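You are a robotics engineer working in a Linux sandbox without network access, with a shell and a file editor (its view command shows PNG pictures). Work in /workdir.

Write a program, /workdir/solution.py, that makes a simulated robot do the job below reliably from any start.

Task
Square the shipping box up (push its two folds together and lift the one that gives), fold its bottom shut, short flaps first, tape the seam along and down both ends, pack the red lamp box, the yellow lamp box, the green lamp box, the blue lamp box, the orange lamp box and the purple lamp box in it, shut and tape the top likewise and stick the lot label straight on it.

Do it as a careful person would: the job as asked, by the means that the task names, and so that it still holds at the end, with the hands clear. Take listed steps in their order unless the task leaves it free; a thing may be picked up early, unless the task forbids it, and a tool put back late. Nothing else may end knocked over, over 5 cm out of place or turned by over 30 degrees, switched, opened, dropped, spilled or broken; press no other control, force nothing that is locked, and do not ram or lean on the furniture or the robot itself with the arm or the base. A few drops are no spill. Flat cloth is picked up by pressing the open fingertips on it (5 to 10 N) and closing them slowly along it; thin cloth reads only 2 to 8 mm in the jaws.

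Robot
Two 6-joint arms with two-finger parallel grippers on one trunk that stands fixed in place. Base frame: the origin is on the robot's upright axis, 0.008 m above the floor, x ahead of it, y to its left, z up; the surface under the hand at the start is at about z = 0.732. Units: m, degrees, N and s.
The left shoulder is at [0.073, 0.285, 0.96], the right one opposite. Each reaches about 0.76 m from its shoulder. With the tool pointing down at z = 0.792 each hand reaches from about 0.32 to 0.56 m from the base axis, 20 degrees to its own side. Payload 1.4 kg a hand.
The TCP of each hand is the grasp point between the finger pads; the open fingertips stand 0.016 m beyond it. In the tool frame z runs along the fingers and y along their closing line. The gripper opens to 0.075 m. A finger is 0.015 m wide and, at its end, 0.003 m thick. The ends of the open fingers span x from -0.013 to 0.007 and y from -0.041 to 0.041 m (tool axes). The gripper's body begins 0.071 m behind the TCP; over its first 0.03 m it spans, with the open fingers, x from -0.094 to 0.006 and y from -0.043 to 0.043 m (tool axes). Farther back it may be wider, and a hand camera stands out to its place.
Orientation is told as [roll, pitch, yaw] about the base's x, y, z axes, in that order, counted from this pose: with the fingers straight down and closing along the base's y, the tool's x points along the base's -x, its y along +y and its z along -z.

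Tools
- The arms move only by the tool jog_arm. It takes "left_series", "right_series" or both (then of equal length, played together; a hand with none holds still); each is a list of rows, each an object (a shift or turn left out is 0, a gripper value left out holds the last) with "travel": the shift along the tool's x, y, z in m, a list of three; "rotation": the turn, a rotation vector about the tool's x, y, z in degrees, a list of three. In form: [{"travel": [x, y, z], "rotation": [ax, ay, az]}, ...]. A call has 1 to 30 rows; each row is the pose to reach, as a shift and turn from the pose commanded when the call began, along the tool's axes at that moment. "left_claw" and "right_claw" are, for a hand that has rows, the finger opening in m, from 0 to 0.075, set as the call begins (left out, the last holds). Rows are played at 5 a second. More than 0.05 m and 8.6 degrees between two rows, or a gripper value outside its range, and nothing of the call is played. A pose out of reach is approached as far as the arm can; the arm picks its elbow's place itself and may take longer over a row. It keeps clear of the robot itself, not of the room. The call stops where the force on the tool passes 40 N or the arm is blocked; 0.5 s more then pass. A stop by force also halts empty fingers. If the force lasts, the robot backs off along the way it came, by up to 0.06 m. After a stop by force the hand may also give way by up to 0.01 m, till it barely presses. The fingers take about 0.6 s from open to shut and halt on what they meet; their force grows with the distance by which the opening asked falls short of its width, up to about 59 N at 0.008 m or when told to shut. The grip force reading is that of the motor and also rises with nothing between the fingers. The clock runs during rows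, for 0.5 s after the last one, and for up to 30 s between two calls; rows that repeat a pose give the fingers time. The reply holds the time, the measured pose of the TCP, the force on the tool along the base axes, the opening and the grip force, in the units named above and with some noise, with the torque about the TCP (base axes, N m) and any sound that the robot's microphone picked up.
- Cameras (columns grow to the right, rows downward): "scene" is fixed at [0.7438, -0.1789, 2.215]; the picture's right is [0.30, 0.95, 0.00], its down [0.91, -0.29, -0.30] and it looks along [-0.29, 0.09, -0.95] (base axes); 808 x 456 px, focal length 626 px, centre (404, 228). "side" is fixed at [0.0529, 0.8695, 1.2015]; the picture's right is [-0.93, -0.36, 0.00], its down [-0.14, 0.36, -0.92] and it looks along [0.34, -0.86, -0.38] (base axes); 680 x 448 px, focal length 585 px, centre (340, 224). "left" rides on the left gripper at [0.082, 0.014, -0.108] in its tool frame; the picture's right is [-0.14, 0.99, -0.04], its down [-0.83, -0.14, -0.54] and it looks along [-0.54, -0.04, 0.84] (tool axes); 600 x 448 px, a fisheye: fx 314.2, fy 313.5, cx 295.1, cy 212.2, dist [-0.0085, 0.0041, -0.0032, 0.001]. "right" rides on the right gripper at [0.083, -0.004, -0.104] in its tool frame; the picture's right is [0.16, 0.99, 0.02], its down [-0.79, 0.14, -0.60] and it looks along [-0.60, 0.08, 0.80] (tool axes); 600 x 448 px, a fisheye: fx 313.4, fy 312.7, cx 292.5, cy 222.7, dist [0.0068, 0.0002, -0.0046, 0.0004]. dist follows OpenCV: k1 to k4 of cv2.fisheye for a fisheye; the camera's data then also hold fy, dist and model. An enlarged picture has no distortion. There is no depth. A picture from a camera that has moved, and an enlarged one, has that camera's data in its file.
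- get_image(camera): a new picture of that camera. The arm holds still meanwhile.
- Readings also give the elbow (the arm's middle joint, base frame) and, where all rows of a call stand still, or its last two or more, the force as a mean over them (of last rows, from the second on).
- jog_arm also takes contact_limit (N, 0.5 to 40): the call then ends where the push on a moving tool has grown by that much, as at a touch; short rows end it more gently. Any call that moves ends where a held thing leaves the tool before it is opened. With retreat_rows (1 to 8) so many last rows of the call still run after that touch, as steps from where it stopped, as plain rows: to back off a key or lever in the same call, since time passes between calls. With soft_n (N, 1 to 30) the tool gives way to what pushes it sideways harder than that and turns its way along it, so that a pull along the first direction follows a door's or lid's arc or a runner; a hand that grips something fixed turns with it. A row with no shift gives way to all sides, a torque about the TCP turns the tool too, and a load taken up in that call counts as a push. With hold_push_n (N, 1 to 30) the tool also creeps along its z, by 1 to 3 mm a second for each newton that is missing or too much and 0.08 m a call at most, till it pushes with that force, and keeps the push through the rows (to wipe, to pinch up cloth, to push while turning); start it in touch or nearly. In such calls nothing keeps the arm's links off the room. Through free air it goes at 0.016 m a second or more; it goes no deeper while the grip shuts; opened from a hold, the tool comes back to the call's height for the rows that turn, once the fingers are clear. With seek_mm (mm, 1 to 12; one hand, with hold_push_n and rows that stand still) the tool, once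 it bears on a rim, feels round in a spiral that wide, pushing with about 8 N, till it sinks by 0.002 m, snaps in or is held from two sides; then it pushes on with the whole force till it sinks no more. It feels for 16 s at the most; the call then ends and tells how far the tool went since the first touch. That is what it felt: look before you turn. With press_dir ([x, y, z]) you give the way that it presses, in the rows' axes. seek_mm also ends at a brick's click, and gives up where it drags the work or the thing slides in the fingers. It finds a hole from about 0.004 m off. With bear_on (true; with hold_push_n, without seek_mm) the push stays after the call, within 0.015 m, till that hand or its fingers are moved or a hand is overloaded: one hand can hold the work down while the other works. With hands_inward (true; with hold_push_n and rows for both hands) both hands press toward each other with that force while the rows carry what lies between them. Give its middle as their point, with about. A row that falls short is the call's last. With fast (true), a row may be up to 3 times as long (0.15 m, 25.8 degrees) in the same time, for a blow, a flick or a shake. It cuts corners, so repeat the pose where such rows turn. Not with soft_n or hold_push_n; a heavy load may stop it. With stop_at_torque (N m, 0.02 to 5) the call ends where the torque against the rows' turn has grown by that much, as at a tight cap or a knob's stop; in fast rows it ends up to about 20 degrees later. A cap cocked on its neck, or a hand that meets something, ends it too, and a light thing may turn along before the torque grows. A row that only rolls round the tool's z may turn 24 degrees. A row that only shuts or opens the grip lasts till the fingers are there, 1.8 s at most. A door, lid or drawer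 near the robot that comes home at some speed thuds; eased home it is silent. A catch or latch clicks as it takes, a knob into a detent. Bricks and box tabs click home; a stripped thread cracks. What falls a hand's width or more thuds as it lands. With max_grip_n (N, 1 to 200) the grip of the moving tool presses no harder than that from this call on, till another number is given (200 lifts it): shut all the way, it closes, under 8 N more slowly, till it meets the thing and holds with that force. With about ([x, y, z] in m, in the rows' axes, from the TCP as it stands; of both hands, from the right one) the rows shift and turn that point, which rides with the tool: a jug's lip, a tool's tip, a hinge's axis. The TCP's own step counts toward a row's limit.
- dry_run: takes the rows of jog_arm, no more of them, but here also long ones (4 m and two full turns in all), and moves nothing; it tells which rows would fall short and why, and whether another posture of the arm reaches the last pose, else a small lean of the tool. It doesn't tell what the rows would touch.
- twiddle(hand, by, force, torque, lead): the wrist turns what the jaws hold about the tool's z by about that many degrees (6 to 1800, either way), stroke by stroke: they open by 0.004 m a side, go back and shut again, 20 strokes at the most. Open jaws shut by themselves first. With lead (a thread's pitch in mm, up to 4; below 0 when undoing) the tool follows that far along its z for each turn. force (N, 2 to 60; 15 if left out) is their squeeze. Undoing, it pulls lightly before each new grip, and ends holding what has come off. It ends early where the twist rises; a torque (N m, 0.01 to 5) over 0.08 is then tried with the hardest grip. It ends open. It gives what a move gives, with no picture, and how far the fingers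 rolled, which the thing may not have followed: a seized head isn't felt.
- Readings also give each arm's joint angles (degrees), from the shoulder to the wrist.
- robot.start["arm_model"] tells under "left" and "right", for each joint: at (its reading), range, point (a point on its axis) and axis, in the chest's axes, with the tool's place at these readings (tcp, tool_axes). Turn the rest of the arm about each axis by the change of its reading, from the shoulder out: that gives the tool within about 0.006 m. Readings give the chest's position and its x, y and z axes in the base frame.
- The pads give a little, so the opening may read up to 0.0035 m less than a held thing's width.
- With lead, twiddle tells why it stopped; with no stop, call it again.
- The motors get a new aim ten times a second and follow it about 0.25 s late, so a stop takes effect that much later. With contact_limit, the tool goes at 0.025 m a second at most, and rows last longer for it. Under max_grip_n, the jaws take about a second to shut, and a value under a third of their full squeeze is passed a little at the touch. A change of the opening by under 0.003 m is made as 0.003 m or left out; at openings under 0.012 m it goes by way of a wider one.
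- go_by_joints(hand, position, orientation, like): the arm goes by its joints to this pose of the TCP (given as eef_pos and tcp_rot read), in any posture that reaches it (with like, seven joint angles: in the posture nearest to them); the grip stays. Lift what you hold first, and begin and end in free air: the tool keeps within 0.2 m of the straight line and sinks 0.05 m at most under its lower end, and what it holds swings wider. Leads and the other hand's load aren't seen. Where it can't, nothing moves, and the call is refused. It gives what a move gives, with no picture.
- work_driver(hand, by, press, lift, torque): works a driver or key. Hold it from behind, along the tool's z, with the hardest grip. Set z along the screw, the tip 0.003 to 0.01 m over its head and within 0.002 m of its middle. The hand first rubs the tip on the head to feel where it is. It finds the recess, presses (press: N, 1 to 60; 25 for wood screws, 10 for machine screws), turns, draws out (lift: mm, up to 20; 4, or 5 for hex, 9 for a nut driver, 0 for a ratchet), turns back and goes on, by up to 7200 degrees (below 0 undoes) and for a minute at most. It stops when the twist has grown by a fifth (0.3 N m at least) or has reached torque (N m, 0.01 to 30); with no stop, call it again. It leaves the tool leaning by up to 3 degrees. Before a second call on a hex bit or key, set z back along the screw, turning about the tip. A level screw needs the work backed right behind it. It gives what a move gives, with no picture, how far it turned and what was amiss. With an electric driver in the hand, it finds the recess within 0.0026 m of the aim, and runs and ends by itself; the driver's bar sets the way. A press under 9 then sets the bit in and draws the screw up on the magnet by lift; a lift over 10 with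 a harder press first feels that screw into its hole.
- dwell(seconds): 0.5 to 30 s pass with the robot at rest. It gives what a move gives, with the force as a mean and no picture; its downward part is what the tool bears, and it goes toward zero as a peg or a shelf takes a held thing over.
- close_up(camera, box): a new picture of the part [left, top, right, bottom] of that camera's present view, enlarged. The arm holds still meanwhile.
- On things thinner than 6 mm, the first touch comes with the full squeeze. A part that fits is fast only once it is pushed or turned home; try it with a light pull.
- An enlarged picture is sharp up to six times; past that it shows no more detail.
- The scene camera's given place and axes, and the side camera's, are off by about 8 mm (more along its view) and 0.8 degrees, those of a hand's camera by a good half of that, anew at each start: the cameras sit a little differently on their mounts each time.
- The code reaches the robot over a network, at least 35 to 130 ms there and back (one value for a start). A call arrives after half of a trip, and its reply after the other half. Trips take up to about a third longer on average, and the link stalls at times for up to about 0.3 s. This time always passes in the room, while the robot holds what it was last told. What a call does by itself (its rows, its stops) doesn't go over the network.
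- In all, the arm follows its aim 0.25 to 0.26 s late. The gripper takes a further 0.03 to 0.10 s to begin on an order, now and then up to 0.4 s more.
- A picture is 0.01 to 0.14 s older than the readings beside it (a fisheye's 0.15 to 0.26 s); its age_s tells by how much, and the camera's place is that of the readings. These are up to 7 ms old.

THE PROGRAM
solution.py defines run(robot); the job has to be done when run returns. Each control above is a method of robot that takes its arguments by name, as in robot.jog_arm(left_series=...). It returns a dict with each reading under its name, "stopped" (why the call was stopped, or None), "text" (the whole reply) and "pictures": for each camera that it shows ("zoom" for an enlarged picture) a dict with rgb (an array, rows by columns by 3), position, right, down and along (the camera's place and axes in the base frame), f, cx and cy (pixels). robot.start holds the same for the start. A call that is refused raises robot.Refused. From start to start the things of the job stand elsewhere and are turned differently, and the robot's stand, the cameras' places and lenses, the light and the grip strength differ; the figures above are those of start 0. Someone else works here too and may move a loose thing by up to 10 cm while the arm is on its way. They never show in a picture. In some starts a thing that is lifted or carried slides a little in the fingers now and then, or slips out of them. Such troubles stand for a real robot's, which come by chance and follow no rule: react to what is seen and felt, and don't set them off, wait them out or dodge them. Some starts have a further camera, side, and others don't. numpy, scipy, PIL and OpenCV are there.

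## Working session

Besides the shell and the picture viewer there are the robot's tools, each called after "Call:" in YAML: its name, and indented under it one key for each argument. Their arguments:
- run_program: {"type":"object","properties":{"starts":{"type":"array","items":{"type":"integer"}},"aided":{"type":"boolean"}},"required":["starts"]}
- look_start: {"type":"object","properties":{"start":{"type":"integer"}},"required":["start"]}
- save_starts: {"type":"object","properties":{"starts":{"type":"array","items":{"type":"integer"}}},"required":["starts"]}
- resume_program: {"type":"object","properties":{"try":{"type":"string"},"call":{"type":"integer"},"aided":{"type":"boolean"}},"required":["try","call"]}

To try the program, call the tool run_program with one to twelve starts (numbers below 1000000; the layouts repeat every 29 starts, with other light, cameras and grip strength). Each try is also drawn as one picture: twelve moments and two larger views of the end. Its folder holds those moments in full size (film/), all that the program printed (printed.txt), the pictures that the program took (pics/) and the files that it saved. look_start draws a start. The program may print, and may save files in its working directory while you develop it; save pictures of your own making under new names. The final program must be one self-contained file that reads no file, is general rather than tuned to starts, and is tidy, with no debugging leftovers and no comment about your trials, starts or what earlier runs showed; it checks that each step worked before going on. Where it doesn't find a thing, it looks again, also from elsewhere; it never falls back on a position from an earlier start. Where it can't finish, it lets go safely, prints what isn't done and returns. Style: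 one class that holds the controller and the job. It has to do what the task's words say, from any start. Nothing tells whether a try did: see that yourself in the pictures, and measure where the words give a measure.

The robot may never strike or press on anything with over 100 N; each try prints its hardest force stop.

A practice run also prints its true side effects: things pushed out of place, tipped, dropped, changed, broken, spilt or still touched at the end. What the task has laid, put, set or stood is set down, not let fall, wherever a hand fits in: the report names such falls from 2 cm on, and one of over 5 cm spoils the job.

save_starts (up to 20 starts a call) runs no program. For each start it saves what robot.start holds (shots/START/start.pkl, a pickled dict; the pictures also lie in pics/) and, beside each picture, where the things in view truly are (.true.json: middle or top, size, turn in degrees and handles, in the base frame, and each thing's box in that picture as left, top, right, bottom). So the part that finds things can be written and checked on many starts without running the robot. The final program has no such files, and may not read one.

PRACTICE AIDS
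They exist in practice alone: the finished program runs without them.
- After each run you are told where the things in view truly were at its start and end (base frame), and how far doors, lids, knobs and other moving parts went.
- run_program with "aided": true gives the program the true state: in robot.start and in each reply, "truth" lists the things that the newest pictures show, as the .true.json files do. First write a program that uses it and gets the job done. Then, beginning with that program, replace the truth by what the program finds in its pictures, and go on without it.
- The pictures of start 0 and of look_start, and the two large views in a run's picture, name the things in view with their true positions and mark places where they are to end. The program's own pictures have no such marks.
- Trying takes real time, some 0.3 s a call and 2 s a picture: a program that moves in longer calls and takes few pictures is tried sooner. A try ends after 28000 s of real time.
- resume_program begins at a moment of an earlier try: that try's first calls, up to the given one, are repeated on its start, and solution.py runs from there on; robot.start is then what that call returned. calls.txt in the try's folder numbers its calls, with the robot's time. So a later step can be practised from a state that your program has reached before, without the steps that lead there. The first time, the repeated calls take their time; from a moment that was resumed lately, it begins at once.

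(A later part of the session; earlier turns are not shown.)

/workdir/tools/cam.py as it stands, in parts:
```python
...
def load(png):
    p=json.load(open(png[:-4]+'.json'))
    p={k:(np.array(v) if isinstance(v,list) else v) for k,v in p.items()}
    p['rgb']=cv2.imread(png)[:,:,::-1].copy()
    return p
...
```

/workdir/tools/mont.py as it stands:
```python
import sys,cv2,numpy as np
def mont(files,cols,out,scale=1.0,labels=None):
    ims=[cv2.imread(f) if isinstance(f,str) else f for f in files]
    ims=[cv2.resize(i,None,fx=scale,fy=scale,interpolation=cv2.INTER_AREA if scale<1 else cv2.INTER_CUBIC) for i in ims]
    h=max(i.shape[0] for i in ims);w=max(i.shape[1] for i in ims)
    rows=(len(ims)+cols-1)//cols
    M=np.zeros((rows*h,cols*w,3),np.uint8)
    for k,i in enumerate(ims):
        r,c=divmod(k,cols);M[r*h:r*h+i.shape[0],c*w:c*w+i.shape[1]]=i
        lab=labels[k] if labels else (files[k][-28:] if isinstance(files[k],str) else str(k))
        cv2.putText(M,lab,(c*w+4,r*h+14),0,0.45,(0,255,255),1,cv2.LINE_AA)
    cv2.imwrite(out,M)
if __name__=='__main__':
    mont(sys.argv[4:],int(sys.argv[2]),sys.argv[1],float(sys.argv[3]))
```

```bash
cd /workdir && python3 - <<'E'
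import json
d=json.load(open('/workdir/shots/3/pics/000_right.true.json')); print({k:(v if k!='things' else len(v)) for k,v in d.items()})
E
ls runs/072_start3/pics | grep -c true; cat runs/072_start3/pics/007_right.json; python3 tools/mont.py view/a.png 4 0.75 $(ls -v runs/072_start3/pics/*right.png | sed -n 2,5p) $(ls -v runs/072_start12/pics/*right.png | sed -n 2,5p) $(ls -v runs/072_start24/pics/*right.png | sed -n 2,5p); python3 -c "import cv2; print(cv2.__version__, hasattr(cv2,'SIFT_create'))"
```

```text
{'time_s': 0.0, 'things': 16}
0
{"position": [0.3412, -0.175, 1.0943], "right": [0.9306, 0.1233, 0.3446], "down": [-0.1559, -0.7184, 0.678], "along": [0.3312, -0.6846, -0.6493], "f": 295.8, "cx": 294.7, "cy": 218.2, "fy": 295.2, "dist": [0.0084, -0.0101, -0.0055, -0.0002], "model": "fisheye", "age_s": 0.213}4.12.0 True
```

View /workdir/view/a.png

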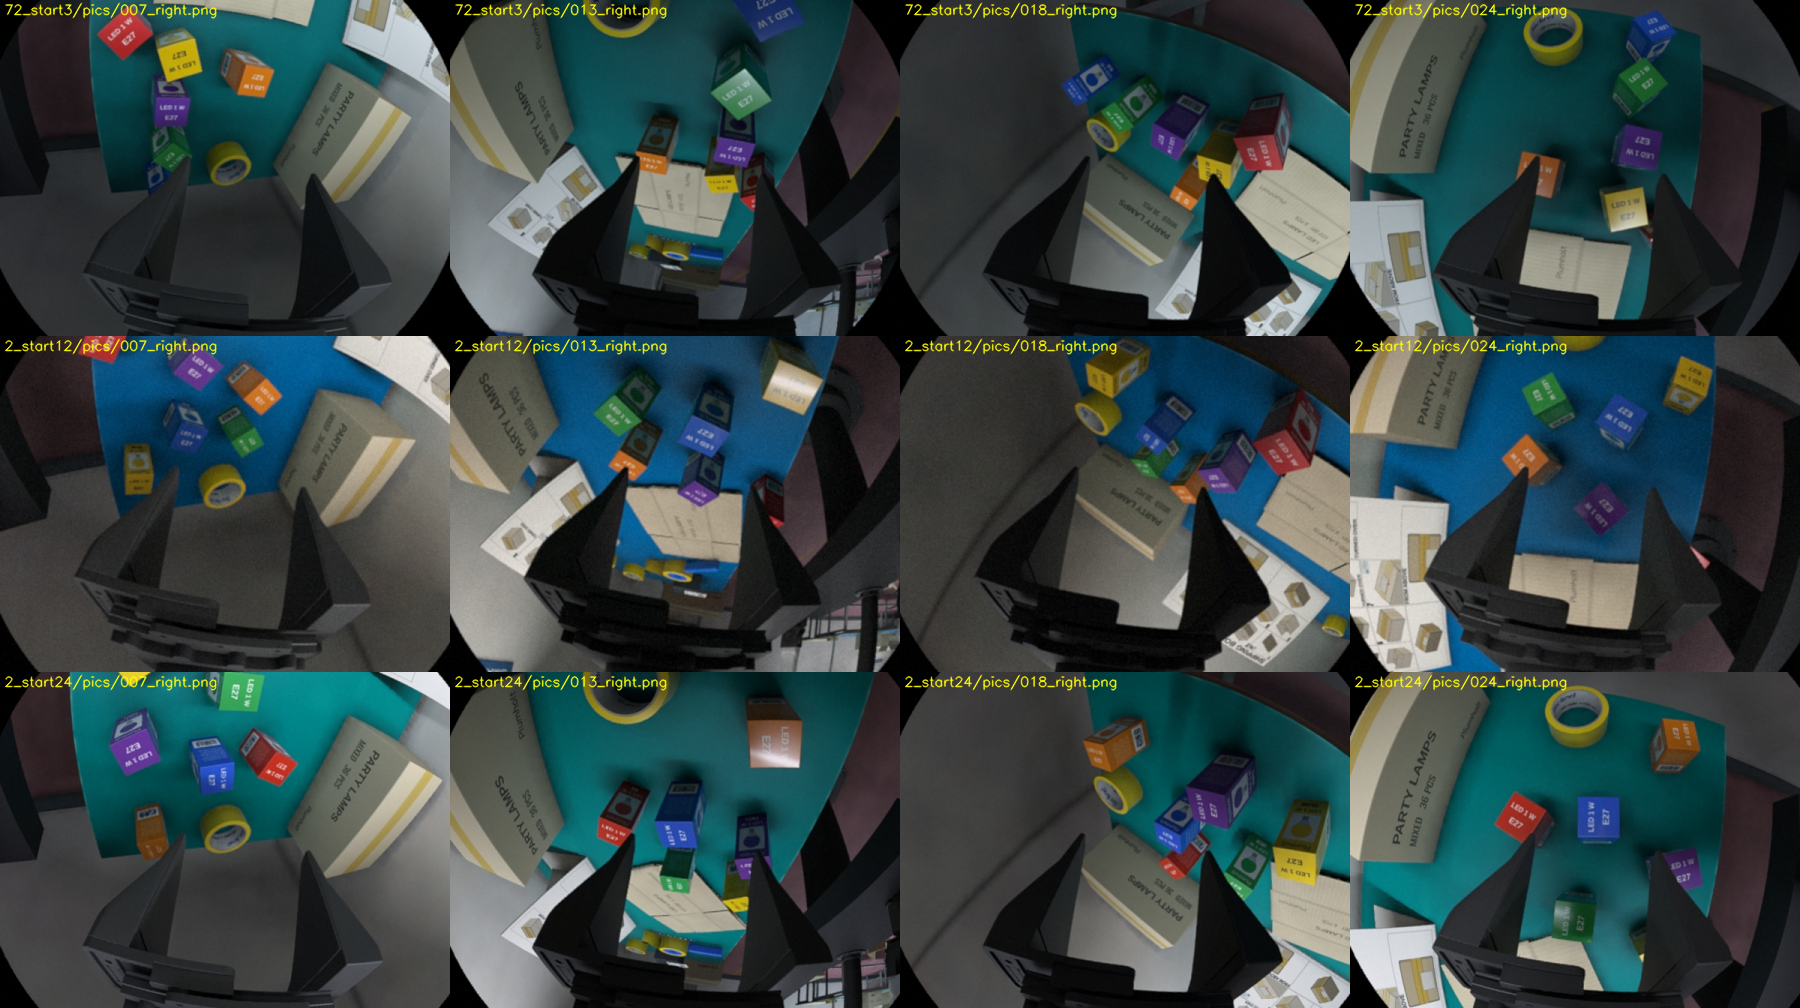

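```bash
cd /workdir && ls exp tools && wc -l exp/lib0.py
```

```text
exp:
e1.py
e10.py
e11.py
e12.py
e13.py
e14.py
e15.py
e16.py
e17.py
e18.py
e19.py
e2.py
e20.py
e21.py
e22.py
e23.py
e24.py
e25.py
e26.py
e27.py
e28.py
e29.py
e3.py
e30.py
e31.py
e32.py
e33.py
e34.py
e35.py
e36.py
e37.py
e38.py
e39.py
e4.py
e40.py
e41.py
e42.py
e43.py
e44.py
e45.py
e46.py
e47.py
e48.py
e49.py
e5.py
e6.py
e7.py
e8.py
e9.py
gunhead.py
lib0.py

tools:
cam.py
draw.py
dry.py
last.sh
mk.py
mont.py
ortho.py
truth.py
260 exp/lib0.py
```

```bash
cd /workdir && cat exp/lib0.py
```

```text
import numpy as np, cv2, pickle, time
from scipy.optimize import least_squares
from scipy.spatial.transform import Rotation as Rot
np.set_printoptions(precision=4,suppress=True,linewidth=170)
_f=open('out.txt','w') if __name__!='lib0' else None
def P(*a): print(*a,file=_f,flush=True)
DOWN=np.diag([-1.,1,-1])
def rv(v,deg=True): return Rot.from_rotvec(np.asarray(v,float),degrees=deg).as_matrix()
def tov(R): return Rot.from_matrix(R).as_rotvec(degrees=True)
def rpy(r,p,y): return Rot.from_euler('xyz',[r,p,y],degrees=True).as_matrix()@DOWN
def torpy(R): return Rot.from_matrix(R@DOWN).as_euler('xyz',degrees=True)
def unit(v): v=np.asarray(v,float); return v/np.linalg.norm(v)
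def V(*a): return np.array(a,float)
def frame(z,y):
    z=unit(z); y=np.asarray(y,float); y=unit(y-z*(y@z)); return np.stack([np.cross(y,z),y,z],1)
def sang(a,b,n): return np.degrees(np.arctan2(np.cross(a,b)@n,a@b-(a@n)*(b@n)))
class Arm:
    def __init__(s,m,chest=(0,0,0.96)):
        I=[0,1,3,4,5,6]; c=np.array(chest)
        s.q0=np.array(m['at'])[I]; s.rng=np.array(m['range'])[I]
        s.P=np.array(m['point'])[I]+c; s.A=np.array([unit(m['axis'][i]) for i in I])
        s.p0=np.array(m['tcp'])+c
        s.R0=Rot.from_matrix(np.array(m['tool_axes']).T).as_matrix()
        s.W0=s.P[5]+s.A[5]*((s.P[4]-s.P[5])@s.A[5])
        s.w=s.R0.T@(s.W0-s.p0)
        n=s.A[1]; f=lambda v:v-n*(v@n)
        s.l1=np.linalg.norm(f(s.P[2]-s.P[1])); s.l2=np.linalg.norm(f(s.P[3]-s.P[2])); s.l3=np.linalg.norm(f(s.W0-s.P[3]))
        s.e0=np.cross(n,[0,0,1]); s.l0=(s.P[1]-s.P[0])@s.e0
        s.sign=np.array([s.A[0][2],1,1,1,np.sign(s.A[4]@np.cross(n,s.W0-s.P[3])),np.sign(s.A[5]@s.R0[:,2])])
        s.g0=s.geo(s.p0,s.R0)[0]
    def fk(s,q,pts=False):
        R=np.eye(3);t=np.zeros(3);out=[];ax=[]
        for P,A,d in zip(s.P,s.A,np.asarray(q)-s.q0):
            out.append(R@P+t); ax.append(R@A)
            r=rv(A*d); t=R@(P-r@P)+t; R=R@r
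        if pts: return R@s.p0+t,R@s.R0,np.array(out),np.array(ax)
        return R@s.p0+t,R@s.R0
    def geo(s,p,R):
        W=p+R@s.w; d=W-s.P[0]; az=np.arctan2(d[1],d[0]); e=V(np.cos(az),np.sin(az),0); n=V(-e[1],e[0],0)
        z=R[:,2]; u=unit(z-n*(z@n)); a5=np.cross(n,u)
        K=W-s.l3*u; r=(K-s.P[0])@e-s.l0; h=K[2]-s.P[1][2]; D=np.hypot(r,h)
        slack=s.l1+s.l2-D; D=min(D,s.l1+s.l2-1e-6); D=max(D,0.02)
        b=np.arccos(np.clip((s.l1**2+D*D-s.l2**2)/(2*s.l1*D),-1,1)); c=np.arccos(np.clip((s.l2**2+D*D-s.l1**2)/(2*s.l2*D),-1,1))
        el=np.arctan2(h,r); p1=-(el+b); p2=-(el-c); p3=np.arctan2(-u[2],u@e)
        return np.r_[np.degrees([az,p1,p2-p1,p3-p2]),sang(u,z,a5),sang(a5,R[:,0],z)],slack
    def ik(s,p,R):
        g,slack=s.geo(np.asarray(p,float),R)
        mid=s.rng.mean(1); q=(s.q0+s.sign*(g-s.g0)-mid+180)%360-180+mid
        return q,min((q-s.rng[:,0]).min(),(s.rng[:,1]-q).min(),slack*1000)
    def near(s,p,R,m=1.5):
        q,g=s.ik(p,R)
        if g>=m: return p,R
        lo,hi=s.rng[:,0]+m,s.rng[:,1]-m; lo[2]=max(lo[2],24); t=p+0.016*R[:,2]
        def f(q): a,A=s.fk(q); return np.r_[(a+0.016*A[:,2]-t)*1000,0.25*tov(A@R.T)]
        return s.fk(least_squares(f,np.clip(q,lo+.1,hi-.1),bounds=(lo,hi),max_nfev=25).x)
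class Bot:
    def __init__(s,robot,model=None):
        s.robot=robot; s.r=robot.start; s.n=0
        s.model=s.r.get('arm_model') or model; s.truth={t['name']:t for t in s.r.get('truth',[])}; s.cams=dict(s.r['pictures'])
        s.arm={h:Arm(s.model[h]) for h in('left','right')}
        s.log=[]; s.n0=0
        if 'left_eef_pos' in s.r: s.cmd={h:s.pose(h) for h in s.arm}
    def pose(s,h): return np.array(s.r[h+'_eef_pos']),rpy(*s.r[h+'_tcp_rot'])
    def q(s,h): return np.array(s.r[h+'_joint angles'])[[0,1,3,4,5,6]]
    def call(s,name,**k):
        r=getattr(s.robot,name)(**k); s.n+=1
        if 'left_eef_pos' in r: s.r=r
        if 'truth' in r: s.truth={t['name']:t for t in r['truth']}
        s.log.append((name,k,{a:b for a,b in r.items() if a!='pictures'},dict(s.cmd)))
        return r
    def show(s,tag='',hands=('left','right')):
        for h in hands:
            p,R=s.pose(h);c,C=s.cmd[h]
            P(f'[{s.n}] {tag} {h[0]} p',p,'err mm',np.round((p-c)*1000,1),'deg',np.round(tov(R@C.T),1),'F',s.r[h+'_ft_force'],'w',s.r[h+'_gripper_width'],s.r['stopped'] or '')
    def pic(s,cam): return s.call('get_image',camera=cam)['pictures'][cam]
    def zoom(s,cam,X,size,info=None):
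        if cam not in s.cams: s.cams[cam]=s.pic(cam)
        p=s.cams[cam]; d=np.asarray(X)-p['position']; z=d@p['along']
        u=p['cx']+p['f']*(d@p['right'])/z; v=p['cy']+p['f']*(d@p['down'])/z; a=p['f']*size/z/2
        W,H=2*p['cx'],2*p['cy']; a=min(a,H/2); b=a*W/H; u=np.clip(u,b,W-b); v=np.clip(v,a,H-a)
        return s.call('close_up',camera=cam,box=[int(u-b),int(v-a),int(u+b),int(v+a)])['pictures']['zoom']
    def move(s,step=0.03,turn=7,claw={},opt={},raw=False,**ways):
        """ways: hand -> list of (p,R) way poses (equal counts)"""
        ways={h:([w] if isinstance(w,tuple) else list(w)) for h,w in ways.items()}
        rows={h:[] for h in ways}; last={h:s.cmd[h] for h in ways}
        for k in range(len(next(iter(ways.values())))):
            n=1
            for h in ways:
                p,R=ways[h][k]; n=max(n,np.ceil(np.linalg.norm(p-last[h][0])/step-1e-6),np.ceil(np.linalg.norm(tov(R@last[h][1].T))/turn-1e-6))
            for h in ways:
                p,R=ways[h][k]; p=np.asarray(p,float); a,A=last[h]; w=tov(R@A.T)
                rows[h]+=[(a+(p-a)*t,rv(w*t)@A) for t in np.arange(1,n+1)/n]; last[h]=(p,R)
        for h in ([] if raw else rows):
            m=[s.arm[h].ik(*x) for x in rows[h]]; i=np.argmin([x[1] for x in m])
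            if m[i][1]<0: P('!! out of reach',h,i,len(m),m[i][0].round(0),round(m[i][1],1))
            rows[h]=[s.arm[h].near(*x) for x in rows[h]]
        for h in rows:
            x=[s.cmd[h]]+rows[h]
            if any(np.linalg.norm(a[0]-c[0])>0.048 or np.linalg.norm(tov(a[1]@c[1].T))>8.4 for a,c in zip(x,x[1:])): return s.move(0.045,8,claw,opt,True,**rows)
        N=len(next(iter(rows.values())))
        i=-30
        while i+30<N:
            i+=30; k=dict(opt)
            for h in rows:
                a,A=s.cmd[h]
                k[h+'_series']=[{'travel':(A.T@(p-a)).tolist(),'rotation':tov(A.T@R).tolist()} for p,R in rows[h][i:i+30]]
                if h in claw: k[h+'_claw']=claw[h]
                s.cmd[h]=rows[h][i:i+30][-1]
            r=s.call('jog_arm',**k)
            if 'out of reach' in r['text']: P('!!!! SHORT',[l for l in r['text'].split('\n') if 'out of reach' in l]); s.save(); raise SystemError('short')
            if r['stopped']:
                P('STOP',r['stopped'])
                s.call('dwell',seconds=0.8)
                for h in s.arm: s.cmd[h]=s.pose(h)
                if 'held thing' not in r['stopped']: break
                k=int(r['stopped'].split()[3]); i+=k-1
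                return s.move(step,turn,claw,opt,True,**{h:rows[h][i:] for h in rows})
        return r
    def grip(s,h,w,n=3,**opt): return s.move(claw={h:w},opt=opt,**{h:[s.cmd[h]]*n})
    def goj(s,h,p,R):
        q,m=s.arm[h].ik(p,R)
        if m<0: P('!! goj out of reach',h,q,m)
        s.cmd[h]=(np.asarray(p,float),R)
        return s.call('go_by_joints',hand=h,position=list(map(float,p)),orientation=torpy(R).tolist(),like=np.insert(q,2,0).tolist())
    def save(s): pickle.dump(dict(n0=s.n0,log=s.log,cmd=s.cmd,model=s.model),open('log.pkl','wb'))
    def tr(s,*keys):
        o=[]
        for n,t in s.truth.items():
            if n=='shipping box' or any(k in n for k in keys): o.append(f"{n}: {t.get('centre')} yaw {t.get('yaw')} tilt {t.get('tilt')} {t.get('handles','')}")
            elif 'now' in t: o.append(n[13:].replace(' flap','')+f" {t['now']}")
        P('   truth:','; '.join(o))
    def push(s,h,p,R,F,at=None,M=np.zeros(3)):
        """command that leaves the tool at (p,R) while it exerts F (at the point at)"""
        a=s.arm[h]; m=a.ik(p,R)[1]; q=a.ik(*a.near(p,R))[0]
        if m<0: P('!! push out of reach',h,q.round(0),m)
        p0,R0,Pt,A=a.fk(q,True); at=p if at is None else at
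        tau=np.array([A[i]@(np.cross(at-Pt[i],F)+M) for i in range(6)])
        return a.fk(q+np.degrees(tau/KP))
KP=V(80,80,80,10,10,10)
Z=V(0,0,1);X=V(1,0,0);Y=V(0,1,0)
def tip(p,R): return (p-0.016*R[:,2],R)
def project(p,X):
    X=np.asarray(X,float); d=X-p['position']
    x,y,z=d@p['right'],d@p['down'],d@p['along']
    if p.get('model')=='fisheye':
        r=np.hypot(x,y)+1e-12; th=np.arctan2(r,z); k=p['dist']
        td=th*(1+k[0]*th**2+k[1]*th**4+k[2]*th**6+k[3]*th**8)
        return np.stack([p['cx']+p['f']*td*x/r,p['cy']+p['fy']*td*y/r],-1)
    return np.stack([p['cx']+p['f']*x/z,p['cy']+p['f']*y/z],-1)
def hzoom(b,h,Xs,a=40):
    p=b.pic(h)
    for x in Xs:
        u,v=project(p,x); u=np.clip(u,a*4/3,600-a*4/3); v=np.clip(v,a,448-a)
        b.call('close_up',camera=h,box=[int(u-a*4/3),int(v-a),int(u+a*4/3),int(v+a)])
def tp(b,h): p,R=b.pose(h); return p+0.016*R[:,2]
def cs(t,e1,e2): return np.cos(np.radians(t))*e1+np.sin(np.radians(t))*e2
def short(b):
    t=b.truth; s=t.get('shipping box',{})
    P(f'  [{b.n}]',s.get('centre'),s.get('yaw'),s.get('tilt'),'th',[v['now'] for k,v in t.items() if 'wall' in k][:2],' '.join(k[13]+k.split()[3][0]+'='+str(v['now']) for k,v in sorted(t.items()) if 'flap' in k))
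ROLL=V(0.166,-0.030,0); COM=V(0.05,0.01,0)
def gunR(mot,lean):
    gx=-cs(lean,Z,mot); gz=np.cross(Z,mot); return np.stack([gx,np.cross(gz,gx),gz],1)
class Gun:
    def __init__(s,b,beta,G,W=4.0): s.b=b; s.T=rv(Y*-beta)@frame(-Z,Y); s.G=G; s.W=W
    def cmd(s,roller,Rg,F=V(0,0,0)):
        a=s.b.arm['left']; p=roller+Rg@(s.G-ROLL); R=Rg@s.T; q,m=a.ik(p,R)
        if m<0: P('!! gun out of reach',q.round(0),m)
        _,_,Pt,A=a.fk(q,True); c=roller+Rg@(COM-ROLL)
        tau=np.array([A[i]@(np.cross(roller-Pt[i],F)+np.cross(c-Pt[i],s.W*Z)) for i in range(6)])
        return a.fk(q+np.degrees(tau/KP))
    def now(s):
        p,R=s.b.pose('left'); Rg=R@s.T.T; return p-Rg@(s.G-ROLL),Rg
def seg(a,b,r0,r1=None,n=None):
    a,b=np.asarray(a,float),np.asarray(b,float); r1=r0 if r1 is None else r1
    n=n or int(np.ceil(np.linalg.norm(b-a)/max(0.008,min(r0,r1))))+1
    return np.c_[np.linspace(a,b,n),np.linspace(r0,r1,n)]
def hand_balls(w):
    B=[seg((-.044,0,-.17),(-.044,0,-.10),.031),seg((.088,0,-.113),(.088,0,-.113),.02,n=1),seg((-.02,0,-.125),(.07,0,-.115),.008)]
    for s in(-1,1):
        y=lambda t:s*(w/2+t)
        B+=[seg((.003,y(.0015),.014),(.003,y(.02),-.066),.002),seg((-.006,y(.0015),.014),(-.048,y(.012),-.037),.002),seg((-.048,y(.012),-.037),(-.092,y(.012),-.058),.003),
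            seg((.003,y(.0015),.014),(.003,y(.0015),-.066),.002),seg((-.006,y(.0015),.014),(-.048,y(.0015),-.037),.002),
            seg((0,y(.016),-.063),(-.089,y(.016),-.063),.006),seg((-.004,s*.033,-.08),(-.084,s*.033,-.08),.01)]
    B+=[seg((x,-.033,-.08),(x,.033,-.08),.01) for x in(-.004,-.044,-.084)]
    return np.vstack(B)
def place(B,p,R): return np.c_[B[:,:3]@R.T+p,B[:,3]]
def arm_balls(a,q,w):
    p,R,Pt,A=a.fk(q,True); W=p+R@a.w; n=A[1]
    J=[x-n*((x-W)@n) for x in Pt[1:4]]; f=unit(J[2]-J[1]); up=np.cross(f,n); out=np.cross(unit(W-J[2]),n)
    return np.vstack([seg(J[0],J[1],.045),seg(J[1]+.05*up,J[2],.04,.037),seg(J[2],W,.037),seg(W,W+.055*out,.033),place(hand_balls(w),p,R)])
GUNB=np.vstack([seg((-.115,0,0),(-.01,0,0),.016),seg((.166,-.03,-.018),(.166,-.03,.018),.0125),seg((.154,-.006,-.025),(.154,-.006,.025),.003)]+[seg((.059+.04*np.cos(t),.029+.04*np.sin(t),-.015),(.059+.04*np.cos(t),.029+.04*np.sin(t),.015),.0155) for t in np.arange(16)*np.pi/8])
def gap(A,B): return (np.linalg.norm(A[:,None,:3]-B[None,:,:3],axis=2)-A[:,3,None]-B[None,:,3]).min()
def boxgap(A,c,R,half):
    d=np.abs((A[:,:3]-c)@R)-half; return (np.linalg.norm(np.maximum(d,0),axis=1)+np.minimum(d.max(1),0)-A[:,3]).min()
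def jway(b,h,p,R):
    a=b.arm[h]; q0,q1=a.ik(*b.cmd[h])[0],a.ik(p,R)[0]; n=int(np.abs(q1-q0).max()/4)+2
    return [a.fk(q) for q in np.linspace(q0,q1,n)[1:-1]]+[(p,R)]
def reach(b,h,p,R,m=6):
    a=b.arm[h]; best=None
    for d in range(0,60,2):
        W=p+R@a.w-a.P[0]; n=unit(np.cross(W,Z)); x=tip(p,rv(n*d)@R); g=a.ik(*x)[1]
        if g>=m: return x
        if best is None or g>best[0]: best=(g,x)
    return best[1]
class Box:
    def __init__(s,b,top,sign=1): s.b=b; s.top=top; s.sign=sign
    def look(s,cam='side',size=0.3):
        if s.b.robot.__class__.__name__=='Fake': return
        b=s.b; b.zoom(cam,getattr(s,'c',V(0.41,0.05,s.top)),size); short(b); t=b.truth.get('shipping box inside'); f=b.truth.get('shipping box')
        if f and not t: y=(f['yaw']+145)%180-145; t=dict(yaw=y,top=V(*f['centre'])+0.077*s.sign*cs(y+90,X,Y))
        if t: s.set(t['top'],(t['yaw']+145)%180-145); P('    box',s.c,s.yaw,' tips',s.loc(tp(b,'left')),s.loc(tp(b,'right')),'F',(s.M@b.r['left_ft_force']).round(1),(s.M@b.r['right_ft_force']).round(1)) if 'left_eef_pos' in b.r else 0
        if f and abs(f['tilt']-90)>9: b.save(); raise SystemError('tilted')
    def set(s,c,yaw): s.c=V(c[0],c[1],s.top); s.yaw=yaw; s.u=cs(yaw,X,Y); s.a=np.cross(Z,s.u); s.M=np.array([s.u,s.a,Z])
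    def __call__(s,x,y,z): return s.c+V(x,y,z)@s.M
    def loc(s,p): return s.M@(p-s.c)
def ptip(b,h,p,R,F): return b.push(h,*tip(p,R),F,p)
def jac(b,h,q,at):
    _,_,Pt,A=b.arm[h].fk(q,True); return np.cross(A,at-Pt).T
def felt(b,h):
    """force that the tip exerts, from how far it trails its command"""
    q=b.q(h); at=tp(b,h); J=jac(b,h,q,at); c,C=b.cmd[h]; dq=np.radians(b.arm[h].ik(c,C)[0]-b.arm[h].ik(*b.pose(h))[0])
    return np.linalg.solve(J/KP@J.T,J@dq)
class Servo:
    def __init__(s,b,cap=12): s.b=b; s.F={'left':0*Z,'right':0*Z}; s.cap=cap
    def go(s,step=0.008,turn=5,gain=1,**k):
        b=s.b; b.move(step=step,turn=turn,**{h:ptip(b,h,p,R,s.F[h]) for h,(p,R) in k.items()})
        for h in k:
            F=s.F[h]+gain*(felt(b,h)-s.F[h]); s.F[h]=F*min(1,s.cap/(np.linalg.norm(F)+1e-9))
def plates(B,fl,H=0.1875):
    M=B.M.T; out=[(B(0,0,-H/2-0.002),M,V(.114,.079,H/2))]
    for k,n,d,z,half in(('l',-B.u,.112,-.004,.073),('r',B.u,.112,-.004,.073),('f',-B.a,.077,0,.11),('b',B.a,.077,0,.11)):
        e=cs(fl[k],Z,-n); w=np.cross(Z,n); out.append((B(0,0,z)+d*n+.0375*e,np.stack([e,w,np.cross(e,w)],1),V(.0375,half,.002)))
    return out
class Flap:
    def __init__(s,b,B,h,k,sk,off=0.005,sl=20):
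        s.sl=sl
        s.b,s.B,s.h,s.k,s.sk,s.off=b,B,h,k,sk,off
    def geo(s):
        B=s.B; n,d,z,M={'l':(-B.u,.112,-.004,.27),'r':(B.u,.112,-.004,.27),'f':(-B.a,.077,0,.42),'b':(B.a,.077,0,.42)}[s.k]
        C=B(0,0,z)+d*n; w=np.cross(Z,n); w=w*np.sign(w@(C-s.b.arm[s.h].P[0])); return C+s.off*w,n,w,M/0.42
    def ori(s,sl,sk):
        C,n,w,m=s.geo(); N=-cs(sl,Z,n); D=cs(sk,cs(sl,n,-Z),w); R=frame(cs(13,D,N),N)
        return R if R[:,0]@w<0 else R@rv(Z*180)
    def edge(s,al,F,up=0):
        C,n,w,m=s.geo(); E=C+0.075*cs(al,Z,-n)+up*Z; p=E+0.027*cs(s.sl,n,-Z)+0.003*cs(s.sl,Z,n)
        return s.b.push(s.h,*tip(p,s.ori(s.sl,s.sk)),-F*m*cs(10,Z,n),E)
    def face(s,al,F,sl,up=0,sk=None):
        C,n,w,m=s.geo(); p=C+0.054*cs(al,Z,-n)+0.004*Z+up*Z
        return ptip(s.b,s.h,p,s.ori(sl,s.sk*0.5 if sk is None else sk),-F*m*Z)
def guntruth(t,R0):
    c,h=V(*t['centre']),V(*t['handles'][0])
    def f(w):
        R=rv(w)@R0
        return np.r_[(R@V(0.0929,0.016,0)-(c-h))*1000/0.5,(np.degrees(np.arccos(R[2,2]))-t['tilt'])/0.3,((np.degrees(np.arctan2(R[1,0],R[0,0]))-t['yaw']+90)%180-90)/0.3]
    o=least_squares(f,np.zeros(3)); R=rv(o.x)@R0
    return (c+h)/2+R@(ROLL-V(-0.0175,0.008,0)),R
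def gunfit(g):
    t=g.b.truth.get('blue tape gun') or next((v for k,v in g.b.truth.items() if 'gun' in k),None)
    if not t or g.b.robot.__class__.__name__=="Fake": return
    r,Rg=guntruth(t,g.now()[1]); p,R=g.b.pose('left'); g.T=Rg.T@R; g.G=ROLL+Rg.T@(p-r)
```

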